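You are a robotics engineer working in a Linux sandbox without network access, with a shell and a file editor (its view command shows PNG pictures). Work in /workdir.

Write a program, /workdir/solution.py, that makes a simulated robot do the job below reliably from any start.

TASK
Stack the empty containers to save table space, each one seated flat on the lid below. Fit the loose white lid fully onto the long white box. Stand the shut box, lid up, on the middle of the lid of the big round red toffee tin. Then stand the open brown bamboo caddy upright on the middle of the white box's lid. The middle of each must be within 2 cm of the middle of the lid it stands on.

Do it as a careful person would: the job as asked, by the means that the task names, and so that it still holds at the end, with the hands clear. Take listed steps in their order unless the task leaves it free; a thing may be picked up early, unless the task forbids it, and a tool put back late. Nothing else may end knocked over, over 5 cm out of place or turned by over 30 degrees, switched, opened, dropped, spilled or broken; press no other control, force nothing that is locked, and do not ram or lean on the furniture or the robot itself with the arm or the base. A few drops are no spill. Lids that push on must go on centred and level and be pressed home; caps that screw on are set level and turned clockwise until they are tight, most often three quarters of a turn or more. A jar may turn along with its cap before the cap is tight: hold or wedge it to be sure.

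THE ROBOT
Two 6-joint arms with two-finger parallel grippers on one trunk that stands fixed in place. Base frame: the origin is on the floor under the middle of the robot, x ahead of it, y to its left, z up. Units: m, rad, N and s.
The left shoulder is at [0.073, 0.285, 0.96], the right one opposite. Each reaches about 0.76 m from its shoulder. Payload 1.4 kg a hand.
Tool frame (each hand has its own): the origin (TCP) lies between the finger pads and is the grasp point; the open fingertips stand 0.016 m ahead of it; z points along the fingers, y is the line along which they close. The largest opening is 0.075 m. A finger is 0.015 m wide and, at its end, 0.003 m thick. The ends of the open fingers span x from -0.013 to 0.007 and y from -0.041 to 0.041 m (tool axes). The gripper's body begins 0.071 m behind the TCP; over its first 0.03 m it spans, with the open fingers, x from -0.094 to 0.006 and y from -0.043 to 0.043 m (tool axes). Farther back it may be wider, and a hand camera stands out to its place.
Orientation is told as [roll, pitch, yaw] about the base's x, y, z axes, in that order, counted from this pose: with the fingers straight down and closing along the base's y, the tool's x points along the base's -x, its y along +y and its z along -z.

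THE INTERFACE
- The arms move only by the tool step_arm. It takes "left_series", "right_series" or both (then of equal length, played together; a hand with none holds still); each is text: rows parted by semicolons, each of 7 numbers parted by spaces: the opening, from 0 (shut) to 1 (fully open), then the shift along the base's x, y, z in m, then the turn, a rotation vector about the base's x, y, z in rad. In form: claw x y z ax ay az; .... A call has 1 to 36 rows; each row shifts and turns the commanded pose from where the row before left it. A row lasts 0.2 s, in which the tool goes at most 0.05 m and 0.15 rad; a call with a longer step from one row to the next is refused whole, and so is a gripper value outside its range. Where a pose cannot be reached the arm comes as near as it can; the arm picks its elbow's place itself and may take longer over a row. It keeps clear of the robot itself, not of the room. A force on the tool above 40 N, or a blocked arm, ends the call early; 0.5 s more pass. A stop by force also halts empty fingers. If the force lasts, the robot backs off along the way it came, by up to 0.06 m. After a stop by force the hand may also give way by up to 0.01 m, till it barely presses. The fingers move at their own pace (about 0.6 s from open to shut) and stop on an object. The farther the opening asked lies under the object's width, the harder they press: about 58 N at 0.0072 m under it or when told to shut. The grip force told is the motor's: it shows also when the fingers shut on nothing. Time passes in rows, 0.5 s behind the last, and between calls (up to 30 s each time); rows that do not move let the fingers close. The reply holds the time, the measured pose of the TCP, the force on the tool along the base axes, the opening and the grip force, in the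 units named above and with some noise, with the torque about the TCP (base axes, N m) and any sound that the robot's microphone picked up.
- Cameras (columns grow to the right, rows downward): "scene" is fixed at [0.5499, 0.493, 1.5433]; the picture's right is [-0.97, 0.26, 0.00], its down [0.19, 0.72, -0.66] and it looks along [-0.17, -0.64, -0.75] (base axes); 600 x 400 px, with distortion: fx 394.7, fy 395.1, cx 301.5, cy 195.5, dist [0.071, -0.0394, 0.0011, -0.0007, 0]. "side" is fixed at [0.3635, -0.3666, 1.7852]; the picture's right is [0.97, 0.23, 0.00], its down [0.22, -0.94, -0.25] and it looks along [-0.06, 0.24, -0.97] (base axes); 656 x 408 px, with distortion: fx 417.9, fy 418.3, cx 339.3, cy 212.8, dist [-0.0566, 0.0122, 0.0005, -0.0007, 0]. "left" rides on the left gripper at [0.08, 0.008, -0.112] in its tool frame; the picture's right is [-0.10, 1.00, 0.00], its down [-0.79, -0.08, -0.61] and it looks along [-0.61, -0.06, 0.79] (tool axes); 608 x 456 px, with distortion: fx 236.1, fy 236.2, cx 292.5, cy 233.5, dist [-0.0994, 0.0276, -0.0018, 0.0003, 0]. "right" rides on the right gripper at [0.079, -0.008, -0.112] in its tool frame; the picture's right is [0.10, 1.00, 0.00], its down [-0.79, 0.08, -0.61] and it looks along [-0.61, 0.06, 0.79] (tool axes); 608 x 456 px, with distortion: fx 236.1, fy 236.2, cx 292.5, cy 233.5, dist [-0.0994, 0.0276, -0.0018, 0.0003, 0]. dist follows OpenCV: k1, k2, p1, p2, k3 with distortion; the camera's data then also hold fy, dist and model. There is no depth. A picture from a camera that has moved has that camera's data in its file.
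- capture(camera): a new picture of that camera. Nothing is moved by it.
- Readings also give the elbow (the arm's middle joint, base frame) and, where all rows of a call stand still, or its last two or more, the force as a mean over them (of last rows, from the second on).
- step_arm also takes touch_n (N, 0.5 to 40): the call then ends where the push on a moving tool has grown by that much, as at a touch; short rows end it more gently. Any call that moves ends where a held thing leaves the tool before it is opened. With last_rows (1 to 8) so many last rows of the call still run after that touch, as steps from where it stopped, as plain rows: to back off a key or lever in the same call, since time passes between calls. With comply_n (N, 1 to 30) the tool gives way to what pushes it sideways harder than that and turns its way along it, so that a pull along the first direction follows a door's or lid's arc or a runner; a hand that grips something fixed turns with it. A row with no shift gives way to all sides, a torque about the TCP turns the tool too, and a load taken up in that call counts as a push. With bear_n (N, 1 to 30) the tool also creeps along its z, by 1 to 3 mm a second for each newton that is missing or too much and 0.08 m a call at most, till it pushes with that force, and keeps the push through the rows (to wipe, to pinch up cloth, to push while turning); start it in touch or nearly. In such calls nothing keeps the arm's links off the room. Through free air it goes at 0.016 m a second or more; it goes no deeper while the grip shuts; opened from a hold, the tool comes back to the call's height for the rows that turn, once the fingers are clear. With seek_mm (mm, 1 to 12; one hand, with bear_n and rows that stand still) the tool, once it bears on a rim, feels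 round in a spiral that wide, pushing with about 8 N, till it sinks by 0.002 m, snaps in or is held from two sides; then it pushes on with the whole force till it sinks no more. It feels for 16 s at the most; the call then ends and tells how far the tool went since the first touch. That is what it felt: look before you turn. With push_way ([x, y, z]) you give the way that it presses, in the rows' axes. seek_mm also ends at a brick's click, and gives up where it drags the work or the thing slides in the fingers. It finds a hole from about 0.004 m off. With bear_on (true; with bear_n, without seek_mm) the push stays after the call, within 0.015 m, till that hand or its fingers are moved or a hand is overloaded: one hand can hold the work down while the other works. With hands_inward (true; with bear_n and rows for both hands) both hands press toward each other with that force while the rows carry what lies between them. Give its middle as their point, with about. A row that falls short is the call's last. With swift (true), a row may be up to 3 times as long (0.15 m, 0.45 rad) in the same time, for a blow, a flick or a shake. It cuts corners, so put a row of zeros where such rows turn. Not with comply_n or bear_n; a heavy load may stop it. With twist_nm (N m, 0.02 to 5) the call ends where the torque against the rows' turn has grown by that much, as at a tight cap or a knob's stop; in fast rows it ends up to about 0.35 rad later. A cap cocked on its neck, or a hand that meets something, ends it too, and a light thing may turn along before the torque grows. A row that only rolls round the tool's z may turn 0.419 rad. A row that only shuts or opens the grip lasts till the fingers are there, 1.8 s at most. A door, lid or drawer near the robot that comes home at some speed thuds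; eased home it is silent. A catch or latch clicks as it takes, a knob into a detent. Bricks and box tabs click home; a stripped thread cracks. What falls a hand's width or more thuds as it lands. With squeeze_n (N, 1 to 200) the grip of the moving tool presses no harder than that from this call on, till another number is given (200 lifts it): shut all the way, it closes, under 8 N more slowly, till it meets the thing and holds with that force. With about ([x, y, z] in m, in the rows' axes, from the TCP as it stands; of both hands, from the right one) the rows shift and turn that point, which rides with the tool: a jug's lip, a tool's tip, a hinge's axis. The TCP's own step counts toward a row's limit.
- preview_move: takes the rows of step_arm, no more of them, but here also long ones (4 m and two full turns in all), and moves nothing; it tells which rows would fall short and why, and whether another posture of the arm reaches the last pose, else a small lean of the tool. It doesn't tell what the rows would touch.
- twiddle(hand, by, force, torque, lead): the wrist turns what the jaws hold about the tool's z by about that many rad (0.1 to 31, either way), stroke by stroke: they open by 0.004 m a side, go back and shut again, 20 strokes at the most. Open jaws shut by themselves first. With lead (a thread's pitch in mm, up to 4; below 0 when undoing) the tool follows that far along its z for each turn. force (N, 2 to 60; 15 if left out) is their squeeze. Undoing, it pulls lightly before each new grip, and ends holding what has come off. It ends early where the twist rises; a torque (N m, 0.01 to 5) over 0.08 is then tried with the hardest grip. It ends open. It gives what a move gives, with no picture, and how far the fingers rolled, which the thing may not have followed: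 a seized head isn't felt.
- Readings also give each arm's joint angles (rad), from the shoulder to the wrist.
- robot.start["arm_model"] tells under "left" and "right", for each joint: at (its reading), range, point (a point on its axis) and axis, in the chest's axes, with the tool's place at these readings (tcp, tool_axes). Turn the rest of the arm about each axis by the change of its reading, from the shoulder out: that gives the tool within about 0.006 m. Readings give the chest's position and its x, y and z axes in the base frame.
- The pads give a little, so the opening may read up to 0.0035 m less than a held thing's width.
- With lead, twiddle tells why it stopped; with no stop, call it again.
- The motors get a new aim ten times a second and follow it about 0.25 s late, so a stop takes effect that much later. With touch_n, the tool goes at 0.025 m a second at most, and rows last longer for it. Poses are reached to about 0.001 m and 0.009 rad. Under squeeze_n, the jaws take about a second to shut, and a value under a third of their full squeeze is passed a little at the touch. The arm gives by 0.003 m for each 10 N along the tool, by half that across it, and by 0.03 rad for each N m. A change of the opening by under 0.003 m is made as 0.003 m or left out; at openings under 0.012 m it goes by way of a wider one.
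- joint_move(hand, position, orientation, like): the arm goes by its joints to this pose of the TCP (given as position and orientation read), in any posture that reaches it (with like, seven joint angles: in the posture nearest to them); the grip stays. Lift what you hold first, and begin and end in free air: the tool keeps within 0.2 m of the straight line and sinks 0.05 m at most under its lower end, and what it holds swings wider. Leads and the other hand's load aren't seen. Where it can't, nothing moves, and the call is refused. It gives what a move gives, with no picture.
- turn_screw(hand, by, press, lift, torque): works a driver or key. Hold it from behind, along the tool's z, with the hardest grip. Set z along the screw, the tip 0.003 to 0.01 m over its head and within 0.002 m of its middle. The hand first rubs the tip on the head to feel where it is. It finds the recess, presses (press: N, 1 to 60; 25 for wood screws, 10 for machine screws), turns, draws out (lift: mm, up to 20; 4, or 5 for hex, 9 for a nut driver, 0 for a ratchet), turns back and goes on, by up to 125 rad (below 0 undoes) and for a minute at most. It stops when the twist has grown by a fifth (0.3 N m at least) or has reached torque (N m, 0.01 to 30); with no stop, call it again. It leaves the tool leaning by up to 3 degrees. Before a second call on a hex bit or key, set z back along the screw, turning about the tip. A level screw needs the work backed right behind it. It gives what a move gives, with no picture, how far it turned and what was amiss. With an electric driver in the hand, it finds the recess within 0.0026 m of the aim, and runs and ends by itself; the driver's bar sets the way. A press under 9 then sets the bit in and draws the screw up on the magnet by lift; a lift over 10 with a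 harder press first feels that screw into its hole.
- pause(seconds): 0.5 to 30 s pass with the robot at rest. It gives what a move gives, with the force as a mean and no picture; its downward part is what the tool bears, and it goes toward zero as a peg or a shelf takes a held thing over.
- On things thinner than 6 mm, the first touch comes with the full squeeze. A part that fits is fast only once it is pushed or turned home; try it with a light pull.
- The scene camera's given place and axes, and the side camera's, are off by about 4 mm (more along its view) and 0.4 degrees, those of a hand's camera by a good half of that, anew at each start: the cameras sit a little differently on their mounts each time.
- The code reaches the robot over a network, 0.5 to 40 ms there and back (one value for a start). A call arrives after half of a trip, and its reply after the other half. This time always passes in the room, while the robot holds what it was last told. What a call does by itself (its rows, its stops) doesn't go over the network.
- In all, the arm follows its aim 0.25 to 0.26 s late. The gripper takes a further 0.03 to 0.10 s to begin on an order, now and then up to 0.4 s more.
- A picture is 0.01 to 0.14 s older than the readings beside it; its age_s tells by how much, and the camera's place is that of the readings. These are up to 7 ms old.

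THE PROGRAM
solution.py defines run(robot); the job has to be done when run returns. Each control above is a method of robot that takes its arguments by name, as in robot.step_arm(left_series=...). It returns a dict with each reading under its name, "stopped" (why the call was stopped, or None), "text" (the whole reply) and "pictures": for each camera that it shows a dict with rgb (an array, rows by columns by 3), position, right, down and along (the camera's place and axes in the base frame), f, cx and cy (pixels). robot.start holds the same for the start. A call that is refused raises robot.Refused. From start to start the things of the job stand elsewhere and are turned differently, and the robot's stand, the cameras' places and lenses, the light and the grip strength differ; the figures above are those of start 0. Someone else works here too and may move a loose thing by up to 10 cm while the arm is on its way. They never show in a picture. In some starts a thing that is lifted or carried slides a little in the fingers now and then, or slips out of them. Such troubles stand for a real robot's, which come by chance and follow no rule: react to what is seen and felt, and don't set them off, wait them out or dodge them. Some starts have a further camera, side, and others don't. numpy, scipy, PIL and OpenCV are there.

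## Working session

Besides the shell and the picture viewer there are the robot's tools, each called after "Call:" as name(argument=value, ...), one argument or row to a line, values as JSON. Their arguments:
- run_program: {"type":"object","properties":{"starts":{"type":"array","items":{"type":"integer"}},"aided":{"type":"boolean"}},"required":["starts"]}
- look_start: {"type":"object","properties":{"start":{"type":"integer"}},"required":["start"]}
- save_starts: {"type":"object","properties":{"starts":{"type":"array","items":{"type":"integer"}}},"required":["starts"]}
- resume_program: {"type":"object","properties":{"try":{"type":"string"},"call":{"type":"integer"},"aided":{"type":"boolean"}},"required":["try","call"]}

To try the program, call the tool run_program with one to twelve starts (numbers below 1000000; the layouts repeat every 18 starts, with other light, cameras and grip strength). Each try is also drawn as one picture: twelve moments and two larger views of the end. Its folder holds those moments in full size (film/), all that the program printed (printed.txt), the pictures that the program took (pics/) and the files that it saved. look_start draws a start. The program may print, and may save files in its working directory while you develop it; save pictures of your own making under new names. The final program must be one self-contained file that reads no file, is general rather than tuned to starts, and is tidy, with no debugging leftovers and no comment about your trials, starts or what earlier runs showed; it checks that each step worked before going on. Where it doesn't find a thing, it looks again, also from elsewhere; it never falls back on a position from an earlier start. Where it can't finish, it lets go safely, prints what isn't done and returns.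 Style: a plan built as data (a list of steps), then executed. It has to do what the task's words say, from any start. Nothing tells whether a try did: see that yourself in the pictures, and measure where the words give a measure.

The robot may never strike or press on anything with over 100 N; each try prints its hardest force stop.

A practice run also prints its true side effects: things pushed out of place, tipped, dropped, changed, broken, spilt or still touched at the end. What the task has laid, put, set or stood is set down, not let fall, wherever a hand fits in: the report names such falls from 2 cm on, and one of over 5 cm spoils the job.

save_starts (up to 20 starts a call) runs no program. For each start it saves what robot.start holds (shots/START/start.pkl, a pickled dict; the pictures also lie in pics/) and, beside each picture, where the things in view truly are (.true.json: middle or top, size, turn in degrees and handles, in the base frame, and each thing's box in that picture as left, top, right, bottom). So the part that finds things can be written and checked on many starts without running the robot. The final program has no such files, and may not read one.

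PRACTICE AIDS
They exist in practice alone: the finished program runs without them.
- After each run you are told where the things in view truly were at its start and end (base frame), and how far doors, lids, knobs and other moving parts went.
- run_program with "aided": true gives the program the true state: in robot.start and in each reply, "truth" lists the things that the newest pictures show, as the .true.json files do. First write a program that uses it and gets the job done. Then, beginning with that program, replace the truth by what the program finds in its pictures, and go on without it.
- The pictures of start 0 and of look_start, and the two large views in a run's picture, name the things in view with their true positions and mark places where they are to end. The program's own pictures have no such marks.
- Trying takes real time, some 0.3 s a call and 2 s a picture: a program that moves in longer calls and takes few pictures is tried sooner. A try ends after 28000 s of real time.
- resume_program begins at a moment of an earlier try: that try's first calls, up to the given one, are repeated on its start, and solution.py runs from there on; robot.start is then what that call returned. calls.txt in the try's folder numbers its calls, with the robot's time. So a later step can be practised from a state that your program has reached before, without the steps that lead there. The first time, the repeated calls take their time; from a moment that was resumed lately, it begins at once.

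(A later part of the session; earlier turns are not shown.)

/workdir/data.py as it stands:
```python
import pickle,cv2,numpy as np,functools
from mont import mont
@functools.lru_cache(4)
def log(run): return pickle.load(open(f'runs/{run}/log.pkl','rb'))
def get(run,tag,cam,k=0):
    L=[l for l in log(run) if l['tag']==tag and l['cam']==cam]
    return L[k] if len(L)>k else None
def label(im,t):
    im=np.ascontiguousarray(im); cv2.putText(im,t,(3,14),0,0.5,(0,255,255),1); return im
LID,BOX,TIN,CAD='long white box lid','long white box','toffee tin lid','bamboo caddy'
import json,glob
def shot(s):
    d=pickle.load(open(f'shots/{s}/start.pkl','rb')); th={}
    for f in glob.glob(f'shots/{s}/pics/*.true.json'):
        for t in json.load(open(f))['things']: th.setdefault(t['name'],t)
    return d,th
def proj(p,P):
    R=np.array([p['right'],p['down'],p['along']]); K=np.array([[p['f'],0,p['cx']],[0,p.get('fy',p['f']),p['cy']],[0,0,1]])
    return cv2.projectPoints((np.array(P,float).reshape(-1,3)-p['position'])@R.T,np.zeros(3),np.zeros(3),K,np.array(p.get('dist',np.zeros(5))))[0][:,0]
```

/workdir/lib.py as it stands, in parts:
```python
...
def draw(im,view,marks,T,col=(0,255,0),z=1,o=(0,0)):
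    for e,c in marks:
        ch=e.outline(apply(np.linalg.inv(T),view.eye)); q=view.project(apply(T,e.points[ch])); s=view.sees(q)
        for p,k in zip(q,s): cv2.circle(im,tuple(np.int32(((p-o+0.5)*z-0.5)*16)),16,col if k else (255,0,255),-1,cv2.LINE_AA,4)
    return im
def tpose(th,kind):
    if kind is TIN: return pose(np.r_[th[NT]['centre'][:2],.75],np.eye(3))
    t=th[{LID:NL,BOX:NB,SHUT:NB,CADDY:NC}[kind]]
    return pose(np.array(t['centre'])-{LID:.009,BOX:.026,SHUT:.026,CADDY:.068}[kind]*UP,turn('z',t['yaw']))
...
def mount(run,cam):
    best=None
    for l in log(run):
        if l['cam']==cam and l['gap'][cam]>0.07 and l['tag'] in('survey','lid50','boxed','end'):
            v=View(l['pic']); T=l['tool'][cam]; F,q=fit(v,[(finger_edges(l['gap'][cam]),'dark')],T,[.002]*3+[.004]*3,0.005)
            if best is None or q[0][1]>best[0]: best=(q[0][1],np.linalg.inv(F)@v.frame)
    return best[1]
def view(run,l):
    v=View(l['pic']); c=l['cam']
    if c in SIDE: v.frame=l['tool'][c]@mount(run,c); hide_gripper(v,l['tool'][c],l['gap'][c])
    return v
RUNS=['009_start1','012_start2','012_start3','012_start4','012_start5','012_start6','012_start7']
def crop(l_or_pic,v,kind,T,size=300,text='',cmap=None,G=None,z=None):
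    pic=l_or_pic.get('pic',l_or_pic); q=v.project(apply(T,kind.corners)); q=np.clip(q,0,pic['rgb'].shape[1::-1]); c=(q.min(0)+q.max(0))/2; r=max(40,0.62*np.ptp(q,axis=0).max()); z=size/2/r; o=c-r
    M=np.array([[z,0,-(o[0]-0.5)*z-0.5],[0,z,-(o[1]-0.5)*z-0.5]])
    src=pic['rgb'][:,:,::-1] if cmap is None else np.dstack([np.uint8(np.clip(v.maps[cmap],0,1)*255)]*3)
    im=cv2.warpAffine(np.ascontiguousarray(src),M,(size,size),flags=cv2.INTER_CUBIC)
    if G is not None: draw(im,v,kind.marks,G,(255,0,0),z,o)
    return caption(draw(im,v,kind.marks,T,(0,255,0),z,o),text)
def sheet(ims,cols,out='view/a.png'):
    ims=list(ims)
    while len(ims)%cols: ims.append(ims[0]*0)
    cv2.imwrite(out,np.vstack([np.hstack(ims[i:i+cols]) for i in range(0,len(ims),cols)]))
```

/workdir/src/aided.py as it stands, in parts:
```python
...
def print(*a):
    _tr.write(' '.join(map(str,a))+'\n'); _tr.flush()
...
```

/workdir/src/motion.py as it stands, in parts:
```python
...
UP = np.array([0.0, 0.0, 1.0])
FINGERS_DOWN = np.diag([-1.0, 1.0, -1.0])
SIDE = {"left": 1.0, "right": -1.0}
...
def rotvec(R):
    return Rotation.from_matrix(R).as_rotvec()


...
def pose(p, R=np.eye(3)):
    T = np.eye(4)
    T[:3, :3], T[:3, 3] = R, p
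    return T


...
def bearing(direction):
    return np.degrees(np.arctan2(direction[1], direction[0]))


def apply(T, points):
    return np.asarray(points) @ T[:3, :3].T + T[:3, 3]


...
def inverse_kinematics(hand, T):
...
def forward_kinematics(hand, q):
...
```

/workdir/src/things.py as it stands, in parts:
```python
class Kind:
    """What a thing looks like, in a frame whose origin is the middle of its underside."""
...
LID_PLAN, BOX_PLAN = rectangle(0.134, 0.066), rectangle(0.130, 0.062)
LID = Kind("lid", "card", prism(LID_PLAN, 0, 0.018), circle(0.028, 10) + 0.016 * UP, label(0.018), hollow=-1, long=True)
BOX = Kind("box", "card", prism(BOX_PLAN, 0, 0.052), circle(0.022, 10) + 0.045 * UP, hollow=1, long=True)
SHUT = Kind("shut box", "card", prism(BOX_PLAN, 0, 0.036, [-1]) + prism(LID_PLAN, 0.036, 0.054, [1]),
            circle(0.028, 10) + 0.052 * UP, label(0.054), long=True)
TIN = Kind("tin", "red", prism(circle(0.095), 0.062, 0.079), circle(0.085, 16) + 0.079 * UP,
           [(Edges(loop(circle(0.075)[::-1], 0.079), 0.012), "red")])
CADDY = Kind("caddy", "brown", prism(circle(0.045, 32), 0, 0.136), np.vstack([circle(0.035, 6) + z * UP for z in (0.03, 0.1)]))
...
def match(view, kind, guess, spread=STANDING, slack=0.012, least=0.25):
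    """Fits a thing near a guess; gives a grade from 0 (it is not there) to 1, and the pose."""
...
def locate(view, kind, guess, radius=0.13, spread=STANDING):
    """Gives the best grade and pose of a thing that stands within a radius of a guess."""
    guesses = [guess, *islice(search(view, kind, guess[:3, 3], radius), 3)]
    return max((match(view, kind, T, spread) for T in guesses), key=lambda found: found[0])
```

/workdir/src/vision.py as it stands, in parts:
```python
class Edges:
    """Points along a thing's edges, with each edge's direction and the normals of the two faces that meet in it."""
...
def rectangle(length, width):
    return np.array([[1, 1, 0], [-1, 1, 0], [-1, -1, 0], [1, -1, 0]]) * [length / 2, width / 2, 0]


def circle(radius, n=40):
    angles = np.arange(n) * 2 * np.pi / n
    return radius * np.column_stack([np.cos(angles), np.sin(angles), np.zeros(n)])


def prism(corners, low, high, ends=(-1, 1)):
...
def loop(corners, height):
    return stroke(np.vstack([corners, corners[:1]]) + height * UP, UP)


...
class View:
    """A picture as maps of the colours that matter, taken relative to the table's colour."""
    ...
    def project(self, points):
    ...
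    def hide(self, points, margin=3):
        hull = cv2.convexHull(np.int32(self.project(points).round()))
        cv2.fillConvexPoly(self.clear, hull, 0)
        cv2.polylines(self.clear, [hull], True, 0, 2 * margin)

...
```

```bash
cd /workdir && grep -v '    mv' runs/015_start2/trace.txt | cut -c1-190 | head -70
```

```text
  3.0   grip left 0.075 gap 0.075
  5.5   grip right 0.075 gap 0.075
  5.5   #0 scene survey tin g1.00 [536.2 -67.1 733.1] y1.3 t0.9 d  TRUE [550. -50. 820.] y-90 t0
  5.5   #1 side survey tin g1.00 [551.8 -52.  730. ] y0.3 t0.5 d  TRUE [550. -50. 820.] y-90 t0
  5.5   #2 left survey tin g0.53 [499.2  -5.3 743.1] y0.3 t3.1 d  TRUE [550. -50. 820.] y-90 t0
  5.5   #3 right survey tin g1.00 [557.4 -41.5 730.5] y0.7 t3.5 d  TRUE [550. -50. 820.] y-90 t0
  5.5   #0 scene survey box g0.95 [ 444.3 -413.1  751. ] y89.3 t0.8 d  TRUE [ 447. -397.  776.] y-90 t0
  5.5   #1 side survey box g1.00 [ 448.4 -397.9  751.6] y90.1 t0.3 d  TRUE [ 447. -397.  776.] y-90 t0
  5.5   #2 left survey box g0.55 [ 215.  -342.1  748.9] y78.8 t1.0 d  TRUE [ 447. -397.  776.] y-90 t0
  5.5   #3 right survey box g0.94 [ 418.9 -392.3  736.2] y85.0 t1.2 d  TRUE [ 447. -397.  776.] y-90 t0
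  5.5   #0 scene survey lid g0.97 [ 367.8 -243.3  749.6] y90.6 t0.7 d  TRUE [ 370. -230.  759.] y-90 t0
  5.5   #1 side survey lid g1.00 [ 373.2 -229.9  757.4] y90.2 t0.2 d  TRUE [ 370. -230.  759.] y-90 t0
  5.5   #2 left survey lid g0.51 [ 561.8 -137.8  749.6] y145.1 t0.3 d  TRUE [ 370. -230.  759.] y-90 t0
  5.5   #2 left survey lid g0.53 [500.9 -25.4 809.5] y69.9 t0.3 d  TRUE [ 370. -230.  759.] y-90 t0
  5.5   #3 right survey lid g1.00 [ 353.2 -221.6  750.1] y85.3 t1.0 d  TRUE [ 370. -230.  759.] y-90 t0
  5.5   #0 scene survey caddy g0.95 [404.9 165.4 750.5] y5.4 t0.4 d  TRUE [406. 175. 818.] y65 t0
  5.5   #1 side survey caddy g0.76 [407.8 177.7 748.3] y-2.4 t1.1 d  TRUE [406. 175. 818.] y65 t0
  5.5   #2 left survey caddy g1.00 [396.7 184.1 734.7] y4.1 t1.8 d  TRUE [406. 175. 818.] y65 t0
  5.5 SURVEY True {'tin': '[551.8 -52.  730. ] y0.3 t0.0', 'box': '[ 448.4 -397.9  751.6] y90.1 t0.0', 'lid': '[ 373.2 -229.9  757.4] y90.2 t0.0', 'caddy': '[404.9 165.4 750.5] y5.4 t0.0'}
  5.5 PLAN lid right lean 0 y0.000 [ 373.2 -229.9  757.4] y90.2 t0.0 -> [ 448.4 -397.9  846.6] y90.1 t0.0 margins 0.83 [0.35, 0.35]
  5.5   grip right 0.075 gap 0.075
 12.2   #4 right locate lid g1.00 [ 356.6 -235.3  750.5] y85.6 t0.7 d [-16.6  -5.4  -6.9] TRUE [ 370. -230.  759.] y-90 t0
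 14.3   #5 right locate lid g0.97 [ 361.1 -238.5  748.3] y85.2 t1.1 d [ 4.5 -3.2 -2.2] TRUE [ 370. -230.  759.] y-90 t0
 17.0   #6 right locate lid g1.00 [ 363.6 -238.1  747.5] y85.2 t1.6 d [ 2.5  0.4 -0.8] TRUE [ 370. -230.  759.] y-90 t0
 18.0   #7 right locate lid g0.99 [ 363.3 -237.5  747.8] y85.1 t1.7 d [-0.2  0.6  0.3] TRUE [ 370. -230.  759.] y-90 t0
 23.4   grip right 0 gap 0.0647
 25.1   #8 right match lid g0.85 [ 364.5 -236.9  765.2] y85.0 t2.5 d [ 0.3  0.2 -3.3] TRUE [ 370. -231.  778.] y-90 t0
 25.1   hold lid [ 0.3  0.7 24. ] [-2.6 -0.9  0.1] gap 0.0647
 30.9   #9 right match lid g0.61 [ 362.5 -396.8  842.9] y90.7 t1.2 d [ 0.6  0.2 -3.4] TRUE [ 366. -395.  855.] y-85 t4
 30.9   hold lid [ 0.1  0.2 27.4] [-1.3 -1.  -0.7] gap 0.064
 30.9   #9 right locate box g0.73 [ 439.8 -402.5  742.5] y84.9 t1.2 d [-8.6 -4.5 -9.1] TRUE [ 447. -397.  776.] y-90 t0
 33.1   #10 right match lid g0.65 [ 433.2 -388.1  825.9] y84.2 t17.4 d [ 0.4  1.  -1. ] TRUE [ 433. -388.  841.] y-91 t18
 33.1   hold lid [-0.7  0.2 28.6] [-0.3 -1.5 -0. ] gap 0.064
 33.1   #10 right match box g0.31 [ 439.4 -395.3  742.9] y84.9 t0.0 d [-0.4  7.1  0.4] TRUE [ 447. -397.  776.] y-90 t0
 33.9   #11 right match lid g0.72 [ 435.4 -383.9  827.6] y84.6 t17.6 d [ 0.  -0.4  0.5] TRUE [ 435. -385.  842.] y-91 t18
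 33.9   hold lid [-0.4 -0.  28.1] [ 0.3 -1.3  0.2] gap 0.064
 33.9   #11 right match box g0.32 [ 439.6 -394.3  742.9] y85.1 t0.0 d [0.3 1.  0. ] TRUE [ 447. -397.  776.] y-90 t0
 49.9   lower True z 824.1
 49.9   #12 right match lid g0.91 [ 453.9 -391.8  797.2] y85.7 t1.5 d [-0.2 -0.2  1.3] TRUE [ 457. -390.  809.] y-90 t4
 49.9   hold lid [-0.1  0.1 26.9] [-0.7 -2.6 -0.1] gap 0.0656
 49.9 HOOK False depth vs first look -2.7
 55.1   #13 right match lid g0.88 [ 354.7 -396.   835.9] y84.8 t0.2 d [ 0.1 -0.  -0. ] TRUE [ 358. -395.  847.] y-91 t3
 55.1   hold lid [-0.1  0.1 26.9] [-0.5 -2.7 -0.2] gap 0.0656
 55.1   #13 right locate box g0.81 [ 448.8 -395.7  745.9] y85.8 t1.2 d [9.  6.8 3.4] TRUE [ 457. -390.  776.] y-89 t0
 57.6   #14 right match lid g0.78 [ 440.6 -385.2  829.6] y85.4 t16.2 d [-0. -0.  0.] TRUE [ 441. -384.  843.] y-90 t18
 57.6   hold lid [-0.1  0.1 26.9] [-0.3 -2.6 -0.1] gap 0.0656
 57.6   #14 right match box g0.32 [ 449.5 -388.7  746.2] y85.8 t0.0 d [0.7 7.  0.3] TRUE [ 457. -390.  776.] y-89 t0
 58.6   #15 right match lid g0.76 [ 443.1 -377.3  830.1] y85.6 t16.6 d [-0.1 -0.1  0.3] TRUE [ 444. -377.  844.] y-90 t18
 58.6   hold lid [ 0.   0.1 26.6] [-0.4 -2.6 -0.1] gap 0.0656
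 58.6   #15 right match box g0.34 [ 449.2 -387.5  746.5] y85.9 t0.0 d [-0.3  1.2  0.2] TRUE [ 457. -390.  776.] y-89 t0
 76.9   lower True z 825.5
 76.9   #16 right match lid g0.92 [ 465.  -384.   796.7] y85.9 t2.3 d [ 0.1 -0.3 -2.3] TRUE [ 469. -382.  808.] y-90 t5
 76.9   hold lid [ 0.2  0.1 28.8] [-0.6 -4.1 -0.1] gap 0.0653
 76.9 HOOK False depth vs first look 1.2
 81.9   #17 right match lid g0.86 [ 364.2 -389.3  842.9] y85.9 t0.6 d [ 0.1  0.1 -0.3] TRUE [ 368. -387.  854.] y-90 t3
 81.9   hold lid [ 0.1 -0.  29.1] [-0.2 -4.2 -0.1] gap 0.0653
 81.9   #17 right locate box g0.82 [ 459.2 -388.8  746. ] y85.2 t0.9 d [10.4  6.9  0.1] TRUE [ 468. -381.  776.] y-90 t0
 84.5   #18 right match lid g0.80 [ 452.4 -376.7  827.5] y85.0 t16.3 d [-0.1 -0.1  0. ] TRUE [ 453. -374.  841.] y-90 t18
 84.5   hold lid [ 0.2  0.1 29. ] [-0.5 -4.  -0. ] gap 0.0653
 84.5   #18 right match box g0.32 [ 460.6 -381.3  746.3] y85.2 t0.0 d [1.4 7.5 0.3] TRUE [ 468. -381.  776.] y-90 t0
 85.3   #19 right match lid g0.80 [ 456.1 -367.4  831.4] y85.2 t17.1 d [0.1 0.  0. ] TRUE [ 457. -367.  845.] y-90 t19
 85.3   hold lid [ 0.1  0.  29. ] [-0.2 -4.2 -0.1] gap 0.0653
 85.3   #19 right match box g0.37 [ 460.5 -379.   746.4] y85.3 t0.0 d [-0.1  2.4  0.2] TRUE [ 468. -381.  776.] y-90 t0
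102.0   lower True z 826.5
102.0   #20 right match lid g0.91 [ 475.1 -374.3  797.6] y85.4 t1.4 d [-0.   0.2  0.1] TRUE [ 479. -371.  809.] y-90 t4
102.0   hold lid [-0.1  0.1 29. ] [-0.4 -4.8 -0.1] gap 0.0653
102.0 HOOK False depth vs first look 0.4
107.0   #21 right match lid g0.91 [ 373.1 -382.3  840.8] y85.5 t0.4 d [-0.   0.1 -0.3] TRUE [ 377. -380.  852.] y-90 t3
107.0   hold lid [-0.1  0.1 29.3] [-0.5 -4.7 -0.2] gap 0.0653
107.0   #21 right locate box g0.80 [ 470.1 -379.8  746.2] y84.9 t0.8 d [10.9  9.   0.2] TRUE [ 479. -372.  776.] y-90 t0
```

```bash
cd /workdir && cat >> lib.py <<'E'
KINDS={k.name:k for k in (LID,BOX,SHUT,TIN,CADDY)}
@functools.lru_cache(4)
def views(run): return pickle.load(open(glob.glob(f'runs/{run}*/views.pkl')[0] if '_' not in run else f'runs/{run}/views.pkl','rb'))
def vget(run,i,k=None):
    L=views(run)[i]; p=dict(L['pic']); p['rgb']=cv2.imdecode(L['png'],1)[:,:,::-1].copy(); v=View(p); v.frame=L['frame']
    if k is not None and L['fits']: v.clear=np.unpackbits(L['fits'][k]['clear'])[:v.clear.size].reshape(v.clear.shape)
    return L,p,v
E
cat > vv.py <<'E'
# vv.py RUN cols size ids...   id[:k][m]  (k = fit index -> crop; m = colour map)
from lib import *
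import sys
run,cols,size=sys.argv[1],int(sys.argv[2]),int(sys.argv[3]); ims=[]
for a in sys.argv[4:]:
    if '/' in a: run,a=a.split('/')
    m=a.endswith('m'); a=a.rstrip('m'); i,*k=map(int,a.split(':'))
    if k:
        L,p,v=vget(run,i,k[0]); f=L['fits'][k[0]]; kind=KINDS[f['kind']]
        ims.append(crop(p,v,kind,f['T'],size,f"{run[-4:]}#{i} {f['kind']} {f['grade']:.2f}",kind.colour if m else None))
    else:
        L,p,v=vget(run,i); im=np.ascontiguousarray(p['rgb'][:,:,::-1]) if not m else np.uint8(255*np.dstack([v.maps['card'],v.maps['brown'],v.maps['red']]).clip(0,1))
        for j,f in enumerate(L['fits']):
            if f['grade'] or f['what']!='survey': v.clear=np.unpackbits(f['clear'])[:v.clear.size].reshape(v.clear.shape); draw(im,v,KINDS[f['kind']].marks,f['T'],(0,255,0) if f['grade'] else (0,0,255))
        c=np.zeros((size,size*4//3,3),np.uint8); s=min(size/im.shape[0],c.shape[1]/im.shape[1]); im=cv2.resize(im,None,fx=s,fy=s,interpolation=cv2.INTER_AREA)[:size,:c.shape[1]]; c[:im.shape[0],:im.shape[1]]=im
        ims.append(caption(c,f"{run[-4:]}#{i} {L['cam']}"))
w=max(i.shape[1] for i in ims); sheet([np.pad(i,((0,0),(0,w-i.shape[1]),(0,0))) for i in ims],cols)
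E
python vv.py 015_start2 4 440 7:0 8:0 9:0 9:1 10:0 10:1 10:1m 12:0; sed -n '20,62p' runs/015_start2/trace.txt | grep '    mv' | cut -c1-150
```

```text
 12.2     mv r c7 [ 370.7 -228.8  908. ] err [-2.5  1.1 -1.4] f [-1.3 -0.6  1.5] 
 14.3     mv r c9 [ 355.3 -236.8  827.9] err [-1.3 -1.5  0.4] f [0.6 1.2 2.4] 
 17.0     mv r c11 [ 361.7 -238.4  788.3] err [ 0.6  0.1 -2. ] f [-0.3  1.1  2.4] 
 18.0     mv r c13 [ 363.4 -237.3  789.3] err [-0.2  0.8 -0.2] f [-1.2  0.7 -0.7] 
 19.9     mv r c15 [ 362.8 -239.6  765.1] err [-0.5 -2.1 -2.7] f [-0.2  1.4  1.7] 
 20.7     mv r c16 [ 361.9 -238.2  765.6] err [-1.4 -0.7 -2.2] f [ 0.1  0.1 -2.5] 
 21.4     mv r c17 [ 364.2 -237.1  768.6] err [0.9 0.4 0.8] f [ 0.3 -0.2 -2.5] 
 25.1     mv r c19 [ 365.  -236.7  789.2] err [-2.3 -0.8 -0.9] f [-0.9 -1.7 -2.1] 
 27.5     mv r c21 [ 361.2 -235.9  870.4] err [-1.8  0.9 -0.2] f [-2.3 -2.3 -2.2] 
 30.9     mv r c22 [ 361.6 -396.4  870.3] err [-1.4  1.  -0.3] f [-2.1  0.8 -0.4] 
 33.1     mv r c24 [ 425.6 -392.   853.2] err [-0.6  0.3  0.7] f [-5.7  2.3 -0.2] 
 33.9     mv r c26 [ 427.8 -387.2  854.5] err [ 2.  -1.3  0.4] f [ 0.5 -1.6 -0.2] 
 35.6     mv r c28 [ 429.3 -400.4  845.5] err [2.5 1.9 0.9] f [-5.9  2.6  0.1] 
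 36.3     mv r c29 [ 428.  -402.9  846.2] err [ 1.2 -0.6  1.6] f [ 5.3 -0.2 -2.7] 
 37.1     mv r c30 [ 426.7 -401.5  844.8] err [-0.1  0.8  0.2] f [ 1.2 -0.4  0.9] 
 38.4     mv r c31 [ 426.6 -402.4  832.4] err [-0.2 -0.1  1.8] f [0.8 0.6 1.6] 
 39.1     mv r c32 [ 426.1 -402.1  830. ] err [-0.7  0.2 -0.6] f [0.  0.8 1.1] 
 40.3     mv r c33 [ 433.1 -396.3  829.5] err [-1.3 -0.4 -1.1] f [-4.2 -0.9  1.3] T
 41.6     mv r c34 [ 434.7 -392.7  825.2] err [-0.5 -0.3 -1.6] f [ 2.  -0.8  1.6] T
 43.0     mv r c35 [ 435.5 -389.7  820.7] err [-0.4 -0.5 -2.2] f [-2.6  0.   2.7] T
 44.5     mv r c36 [ 440.  -389.7  821. ] err [ 0.1 -0.1 -0.7] f [-6.8 -0.4  0.9] T
 45.9     mv r c37 [ 446.3 -390.2  823.2] err [ 3.2 -0.3  2.5] f [-3.2 -0.1  1. ] T
 47.6     mv r c38 [ 452.8 -391.1  824.2] err [ 6.2 -0.9  7.1] f [-5.1 -0.1  3.1] T
```

View /workdir/view/a.png

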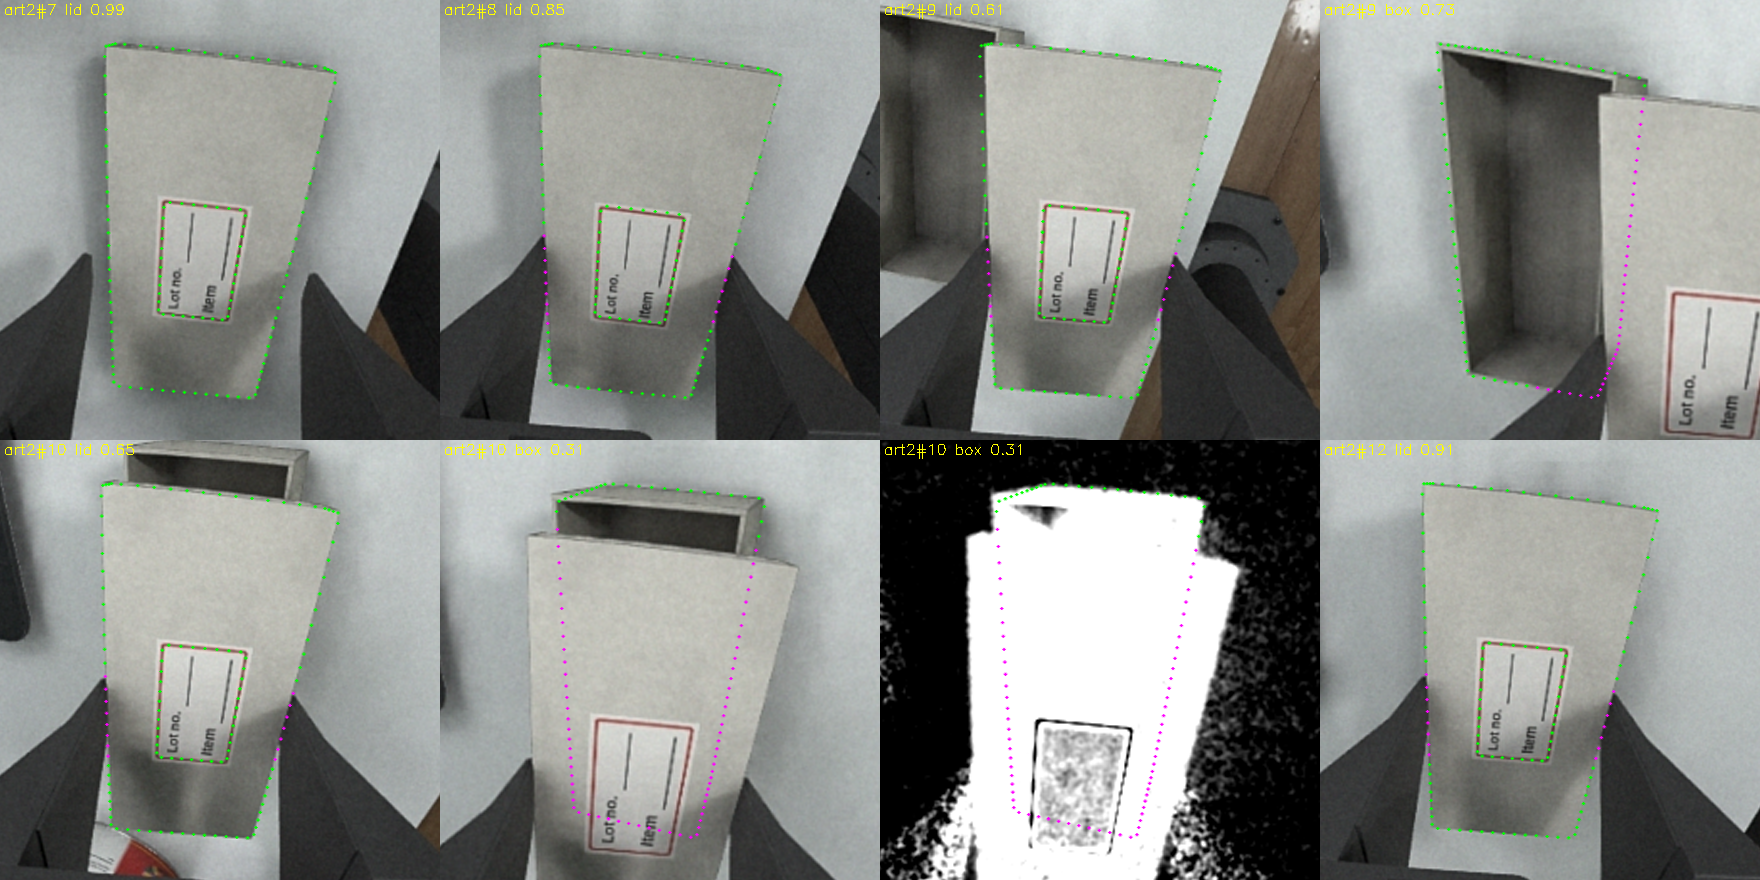

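```bash
cd /workdir && cat > s6.py <<'E'
from lib import *
run='015_start2'; ims=[]
for i in (8,9,10,12,13,17,21):
    L,p,v=vget(run,i,0); f=L['fits'][0]
    ims.append(caption(cv2.resize(p['rgb'][90:330,200:440,::-1],None,fx=1.9,fy=1.9,interpolation=cv2.INTER_CUBIC),str(i)))
    q=v.project(apply(f['T'],rectangle(.0465,.0278)+.018*UP)); print(i,q.round(1).tolist())
sheet(ims,4)
E
python s6.py; grep -n '!!\|LETGO\|grip\|PLAN' runs/015_start2/trace.txt | cut -c1-170
```

```text
8 [[312.0, 246.3], [324.8, 180.0], [273.2, 174.2], [269.5, 241.8]]
9 [[312.0, 242.7], [323.4, 177.0], [272.9, 172.4], [270.2, 239.3]]
10 [[311.7, 242.5], [323.8, 177.3], [273.9, 172.5], [270.2, 239.2]]
12 [[312.0, 243.6], [324.0, 176.6], [273.5, 171.8], [269.9, 240.1]]
13 [[312.0, 243.4], [323.9, 176.5], [273.4, 171.8], [269.9, 240.1]]
17 [[312.0, 241.0], [323.6, 173.3], [273.9, 168.7], [270.1, 237.8]]
21 [[312.0, 241.1], [323.5, 173.2], [273.9, 168.5], [270.1, 237.8]]
2:  3.0   grip left 0.075 gap 0.075
4:  5.5   grip right 0.075 gap 0.075
22:  5.5 PLAN lid right lean 0 y0.000 [ 373.2 -229.9  757.4] y90.2 t0.0 -> [ 448.4 -397.9  846.6] y90.1 t0.0 margins 0.83 [0.35, 0.35]
23:  5.5   grip right 0.075 gap 0.075
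35: 23.4   grip right 0 gap 0.0647
161:121.1 !! [] stopped in row 6 (right hand): the held thing left the tool; the commanded pose is now the measured one
162:121.1 LETGO <run_path>.Setback: stopped in row 6 (right hand): the held thing left the tool; the commanded pose is now the measured one
179:141.3   grip right 0.075 gap 0.0746
185:150.3   grip left 0.075 gap 0.075
187:152.9   grip right 0.075 gap 0.0748
204:152.9 PLAN lid right lean 0 y0.000 [ 352.8 -372.8  748.6] y86.5 t0.0 -> [ 480.8 -372.2  847. ] y89.8 t0.0 margins 0.45 [0.42, 0.42]
205:152.9   grip right 0.075 gap 0.0748
217:170.2   grip right 0 gap 0.0642
346:261.4 LETGO <run_path>.Setback: the lid does not go onto the box
358:277.2   grip right 0.075 gap 0.075
363:284.2   grip left 0.075 gap 0.075
365:286.4   grip right 0.075 gap 0.075
```

View /workdir/view/a.png

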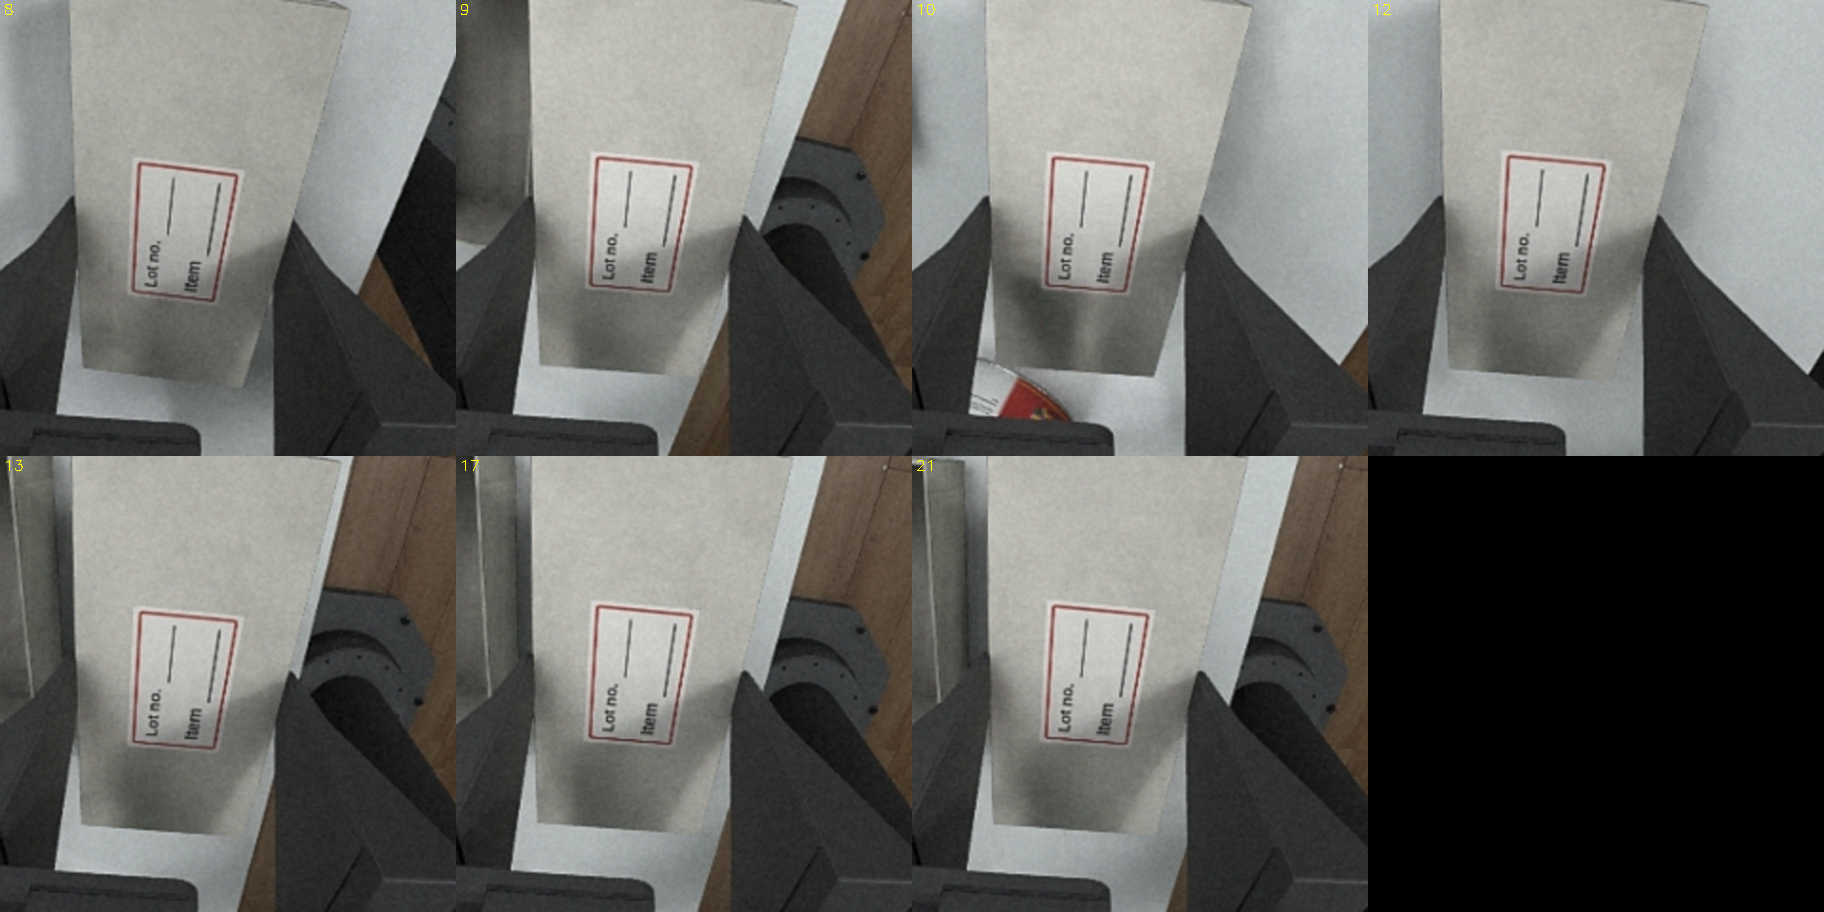

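```bash
cd /workdir && cat > c1.py <<'E'
from lib import *
from scipy.optimize import least_squares
LOOSE=[.012,.012,.012,.08,.08,.1]
allobs={}
for run in RUNS:
  for cam,cases in (('right',[('survey',LID),('survey',BOX),('lid140',LID),('lid50',LID),('beside',BOX),('lidon',SHUT),('pressed',SHUT),('box130',SHUT),('box70',SHUT),('boxleft',SHUT)]),('left',[('survey',CADDY),('cad50',CADDY),('cadin',CADDY),('cadleft',CADDY),('boxed',CADDY)])):
    obs=[]
    for tag,kind in cases:
        l=get(run,tag,cam)
        if l is None: continue
        v=view(run,l); G=tpose(l['all'],kind)
        if kind is SHUT and (abs(l['all'][NL]['centre'][2]-l['all'][NB]['centre'][2]-.019)>.002 or l['all'][NB]['tilt']>1): continue
        if tag=='beside': v.hide(apply(tpose(l['all'],LID),LID.corners),6)
        g,F=locate(v,kind,G,.05,LOOSE)
        if g>.6: obs.append((tag,kind,inverse_kinematics(cam,l['tool'][cam])[0],inv(l['tool'][cam])@F,G))
    allobs[run,cam]=[(t,k.name,q,M,G) for t,k,q,M,G in obs]
    def res(d,w=True):
        out=[]
        for tag,kind,q,M,G in obs:
            W=forward_kinematics(cam,q+d)@M; c=kind.height*UP*.7
            out.append(np.r_[(apply(W,c)-apply(G,c))*1e3/(1 if not w else 1+15*norm(M[:3,3])),np.degrees(W[:2,2]),((bearing(W[:3,0])-bearing(G[:3,0])+90)%180-90)*kind.long])
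        return np.array(out)
    d=least_squares(lambda d:np.r_[res(d).ravel(),d/.05],np.zeros(6),loss='soft_l1').x
    print(run[-1],cam,len(obs),'offsets deg',np.degrees(d),'rms before',np.sqrt((res(0*d,0)**2).mean(0)),'after',np.sqrt((res(d,0)**2).mean(0)))
    if run[-1] in '6' :
        for o,r in zip(obs,res(d,0)): print('     ',o[0],o[1].name,r)
pickle.dump(allobs,open('view/obs.pkl','wb'))
E
python c1.py
```

```text
1 right 10 offsets deg [-0.7 -0.   0.7 -0.3  0.9  2. ] rms before [3.8 3.7 4.8 1.3 1.7 2.5] after [1.1 2.1 2.9 0.9 1.  0.6]
1 left 5 offsets deg [-0.3  1.1 -1.5  2.4  1.   1.3] rms before [7.5 3.5 6.9 1.6 1.7 0. ] after [1.4 1.1 2.3 0.6 0.2 0. ]
2 right 4 offsets deg [ 1.7 -1.6  1.9 -3.2 -1.4 -2.8] rms before [17.5  6.3  7.6  3.5  1.1  4.4] after [0.9 4.5 2.9 0.3 0.6 0.3]
2 left 4 offsets deg [ 1.5 -2.7  1.7 -1.1 -2.6 -0.8] rms before [ 4.3  2.5 14.8  2.2  2.9  0. ] after [1.  3.4 4.2 0.7 0.7 0. ]
3 right 10 offsets deg [ 0.  -0.2  0.6 -1.   0.1 -1.2] rms before [2.9 2.8 2.1 1.2 0.5 1.1] after [0.6 1.3 1.7 0.6 0.3 0.3]
3 left 5 offsets deg [ 0.  -0.1 -0.6  1.7  0.6  0.1] rms before [7.3 5.9 4.2 1.  0.6 0. ] after [1.5 2.5 4.1 0.7 0.4 0. ]
4 right 10 offsets deg [ 0.1  1.3 -1.2  1.1  0.  -2.5] rms before [1.8 7.7 7.  1.3 1.1 2.3] after [1.6 5.3 3.6 1.1 0.5 0.5]
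4 left 5 offsets deg [ 0.5  0.3 -0.9  1.6 -0.5 -1.8] rms before [3.  5.4 5.2 1.7 1.1 0. ] after [1.2 4.5 3.4 0.6 0.5 0. ]
5 right 5 offsets deg [-1.1  0.8 -0.4  1.2  2.1 -2.4] rms before [ 6.7 10.8  6.4  2.2  1.8  1.5] after [2.  4.1 2.5 1.9 1.3 0.7]
5 left 4 offsets deg [-0.2 -1.4  0.4 -1.3  0.7 -0.8] rms before [ 9.4  4.1 15.4  2.3  0.7  0. ] after [2.5 0.9 6.1 0.8 0.4 0. ]
6 right 10 offsets deg [-0.1  1.4 -1.4  1.5 -1.1  1. ] rms before [3.9 6.7 4.1 1.7 1.4 1.2] after [1.2 3.1 1.7 0.5 0.6 0.3]
      survey lid [-0.2 -3.6  4.1 -0.7  1.1 -0.6]
      survey box [ 1.5 -1.8 -0.4 -0.9  0.2 -0.5]
      lid140 lid [-1.8  4.8  1.4  0.1  1.5  0.1]
      lid50 lid [-1.8  4.3 -0.9  0.4  0.2  0.2]
      beside box [-0.3 -0.6 -0.6  0.7 -0.5 -0.2]
      lidon shut box [-0.2 -1.7  0.6  0.2 -0.3  0.2]
      pressed shut box [-0.9 -0.3 -0.6  0.4 -0.2  0.3]
      box130 shut box [ 0.7 -3.9 -0.8 -0.4 -0.  -0. ]
      box70 shut box [ 0.5 -4.3 -2.5 -0.3 -0.3 -0.2]
      boxleft shut box [-1.8  0.1  1.9 -0.1 -0.2  0.4]
6 left 5 offsets deg [ 1.  -1.4  0.2  0.4 -1.9 -1. ] rms before [3.4 3.3 9.3 0.7 2.5 0. ] after [1.2 1.7 2.7 0.6 0.6 0. ]
      survey caddy [ 0.7 -1.4 -4.   0.2 -0.  -0. ]
      cad50 caddy [-0.  -0.6  0.4 -0.7  0.   0. ]
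      cadin caddy [ 0.5 -0.9  1.4 -0.3 -0.1 -0. ]
      cadleft caddy [ 2.2  3.   1.6  1.  -1.3 -0. ]
      boxed caddy [ 1.  -1.5 -4.1  0.4 -0.1 -0. ]
7 right 10 offsets deg [ 1.2  0.2  0.1 -0.4 -2.3 -2.8] rms before [4.  4.8 5.3 1.  2.6 3.7] after [1.2 2.2 4.  0.6 0.8 0.4]
7 left 5 offsets deg [-0.2 -0.5 -0.5  0.8  0.7  1.9] rms before [3.  7.7 5.1 1.3 1.7 0. ] after [0.6 5.  3.9 0.8 1.  0. ]
```

```bash
cd /workdir && cat > c2.py <<'E'
from lib import *
from scipy.optimize import least_squares
LOOSE=[.012,.012,.012,.06,.06,.1]
obs=pickle.load(open('view/obs.pkl','rb')); D={}
for (run,cam),ob in obs.items():
    def res(d):
        out=[]
        for tag,k,q,M,G in ob:
            kind=KINDS[k]; W=forward_kinematics(cam,q+d)@M; c=kind.height*UP*.7
            out.append(np.r_[(apply(W,c)-apply(G,c))*1e3/(1+15*norm(M[:3,3])),np.degrees(W[:2,2]),((bearing(W[:3,0])-bearing(G[:3,0])+90)%180-90)*kind.long])
        return np.array(out)
    D[run,cam]=least_squares(lambda d:np.r_[res(d).ravel(),d/.05],np.zeros(6),loss='soft_l1').x
pickle.dump(D,open('view/D.pkl','wb'))
def tview(run,l):
    v=view(run,l); c=l['cam']
    if c in SIDE: v.frame=forward_kinematics(c,inverse_kinematics(c,l['tool'][c])[0]+D[run,c])@mount(run,c)
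    return v
sets={'right survey':[('survey','right')],'boxleft':[('boxleft','right')],'side':[('survey','side')],'scene':[('survey','scene')]}
V={k:[(l,tview(run,l)) for run in RUNS for t,c in s for l in [get(run,t,c)] if l] for k,s in sets.items()}
for ro,ri,lo in [(.095,.075,.062),(.094,.075,.062),(.093,.075,.062),(.093,.074,.062),(.092,.074,.062),(.093,.075,.060),(.094,.076,.060)]:
    K=Kind('tin','red',prism(circle(ro),lo,.079),TIN.probes,[(Edges(loop(circle(ri)[::-1],.079),.012),'red')]); print(ro,ri,lo,end=' ')
    for k,vs in V.items():
        r=[]
        for l,v in vs:
            G=tpose(l['all'],TIN)
            if k=='boxleft': v.hide(apply(tpose(l['all'],SHUT),SHUT.corners),6)
            g,F=locate(v,K,G,.03,LOOSE); r.append([g,(apply(F,.079*UP)[2]-.829)*1e3,np.degrees(np.arccos(F[2,2]))])
        print('|',k,'g%.2f z%.0f t%.1f'%tuple(np.median(r,0)),end=' ')
    print()
B2=Kind('box','card',prism(BOX_PLAN,0,.052),BOX.probes,[(Edges(loop(rectangle(.127,.059),.052)),'dark')],hollow=1,long=True)
ims=[]
for run in RUNS:
    for tag in ('survey','beside','hover'):
        l=get(run,tag,'right')
        if l is None: continue
        v=tview(run,l); G=tpose(l['all'],BOX); v0=view(run,l)
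        if tag!='survey':
            g,Tl=match(v,LID,forward_kinematics('right',inverse_kinematics('right',l['tool']['right'])[0]+D[run,'right'])@pose([0,0,.02],FINGERS_DOWN),[.006,.002,.006,.04,.1,.04]); v.hide(apply(Tl,LID.corners),5)
        print(run[-1],tag,end=' ')
        for K in (BOX,B2):
            g,F=locate(v,K,G,.03,LOOSE) if tag!='hover' else match(v,K,G,[.005,.005,.003,.015,.015,.015],.009,0)
            E=inv(G)@F; print('| g%.2f'%g,(apply(E,[-.065,0,.052])-[-.065,0,.052])*1e3,np.degrees(rotvec(E[:3,:3])),end=' ')
        print()
        if tag!='survey' and run[-1] in '346': ims+=[crop(l,v,B2,F,300,run[-1]+tag),crop(l,v,B2,F,300,cmap='dark')]
sheet(ims,6)
E
python c2.py
```

```text
0.095 0.075 0.062 | right survey g0.98 z-9 t0.7 | boxleft g0.69 z-2 t1.1 | side g1.00 z-24 t2.1 | scene g1.00 z-18 t0.7 
0.094 0.075 0.062 | right survey g0.99 z-7 t0.9 | boxleft g0.66 z-1 t1.2 | side g1.00 z-15 t1.2 | scene g1.00 z-12 t0.7 
0.093 0.075 0.062 | right survey g0.99 z-4 t0.9 | boxleft g0.65 z0 t1.2 | side g1.00 z-7 t0.5 | scene g1.00 z-7 t0.8 
0.093 0.074 0.062 | right survey g0.99 z-4 t0.9 | boxleft g0.67 z0 t1.1 | side g1.00 z-7 t0.8 | scene g1.00 z-7 t0.8 
0.092 0.074 0.062 | right survey g0.98 z-2 t0.9 | boxleft g0.65 z2 t1.4 | side g1.00 z5 t0.5 | scene g1.00 z-1 t0.9 
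0.093 0.075 0.06 | right survey g0.99 z-4 t0.7 | boxleft g0.64 z0 t1.1 | side g1.00 z-7 t1.0 | scene g1.00 z-7 t0.6 
0.094 0.076 0.06 | right survey g0.98 z-7 t0.6 | boxleft g0.65 z-1 t1.2 | side g1.00 z-15 t1.2 | scene g1.00 z-13 t0.7 
1 survey | g0.91 [-0.1 -2.7  2.4] [ 0.6 -1.4  0.4] | g0.94 [0.2 0.5 1.4] [-1.7 -0.6  0.1] 
1 beside | g0.71 [ 0.8 -0.6 -0.6] [-0.5  0.4 -0.1] | g0.71 [ 0.5 -0.3 -1. ] [-0.2  0.1 -0.4] 
1 hover | g0.48 [ 1.  -0.5  0.1] [ 0.2  0.  -0.1] | g0.48 [ 1.  -0.5  0.1] [ 0.2  0.  -0.1] 
2 survey | g0.97 [-7.1  2.2 -5.7] [-1.1  0.3 -0.1] | g0.97 [-6.9  3.  -6.8] [-1.7  0.4 -0.1] 
3 survey | g0.97 [ 1.1  0.1 -2.9] [-1.  -0.1  0.1] | g0.97 [ 0.6  1.4 -4.3] [-1.7 -0.2 -0.2] 
3 beside | g0.70 [ 1.9  0.7 -1.8] [-0.2 -0.  -0.4] | g0.70 [ 1.9  0.6 -1.6] [ 0.1 -0.1 -0.6] 
3 hover | g0.41 [ 1.4  0.7 -0.9] [-0.1  0.1 -0. ] | g0.41 [ 1.4  0.7 -0.9] [-0.1  0.1 -0. ] 
4 survey | g0.97 [-0.6 -0.8  2.5] [ 0.8 -0.5 -0.3] | g0.90 [-0.7  1.6  1. ] [-1.2 -0.3 -0.3] 
4 beside | g0.75 [ 4.8 -0.4 -0.9] [-2.1  0.7  0.6] | g0.61 [ 3.4  0.2 -2.8] [-0.5 -0.5 -0.5] 
4 hover | g0.50 [3.8 0.8 0.3] [0.1 0.1 0. ] | g0.50 [3.8 0.9 0.3] [0.1 0.1 0. ] 
5 survey | g0.99 [3.5 2.4 3.6] [ 0.2 -1.2 -0.4] | g0.95 [3.5 2.8 2.5] [ 0.6 -1.1 -0.3] 
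5 beside | g0.75 [ 5.6 -2.4 -0.8] [-0.4 -0.4 -0.2] | g0.75 [ 5.5 -2.7 -0.6] [ 0.2 -0.6 -0.4] 
5 hover | g0.53 [ 7.1 -2.4  0.5] [ 0.4  0.  -0.2] | g0.53 [ 6.8 -2.2  0.1] [ 0.4 -0.4 -0.3] 
6 survey | g1.00 [ 1.8  1.6 -0.4] [ 1.1  0.1 -0.3] | g1.00 [ 1.8  2.4 -1. ] [-0.2  0.4 -0. ] 
6 beside | g0.70 [ 0.7  0.1 -0.4] [ 0.1  0.5 -0.1] | g0.70 [ 0.6  0.1 -0.3] [ 0.2  0.5 -0.2] 
6 hover | g0.00 [0. 0. 0.] [0. 0. 0.] | g0.00 [0. 0. 0.] [0. 0. 0.] 
7 survey | g0.92 [-1.9  1.9  3.2] [-1.1  0.5  0.3] | g0.92 [-2.2  2.6  1.9] [-1.3  0.2  0.1] 
7 beside | g0.71 [ 2.9  0.6 -0.7] [-0.3  0.2  0.2] | g0.71 [ 2.7  0.7 -0.8] [ 0.2 -0.1 -0.3] 
7 hover | g0.41 [ 2.3  1.  -0.5] [0.  0.1 0.3] | g0.41 [ 2.3  1.  -0.5] [0.  0.1 0.3] 
```

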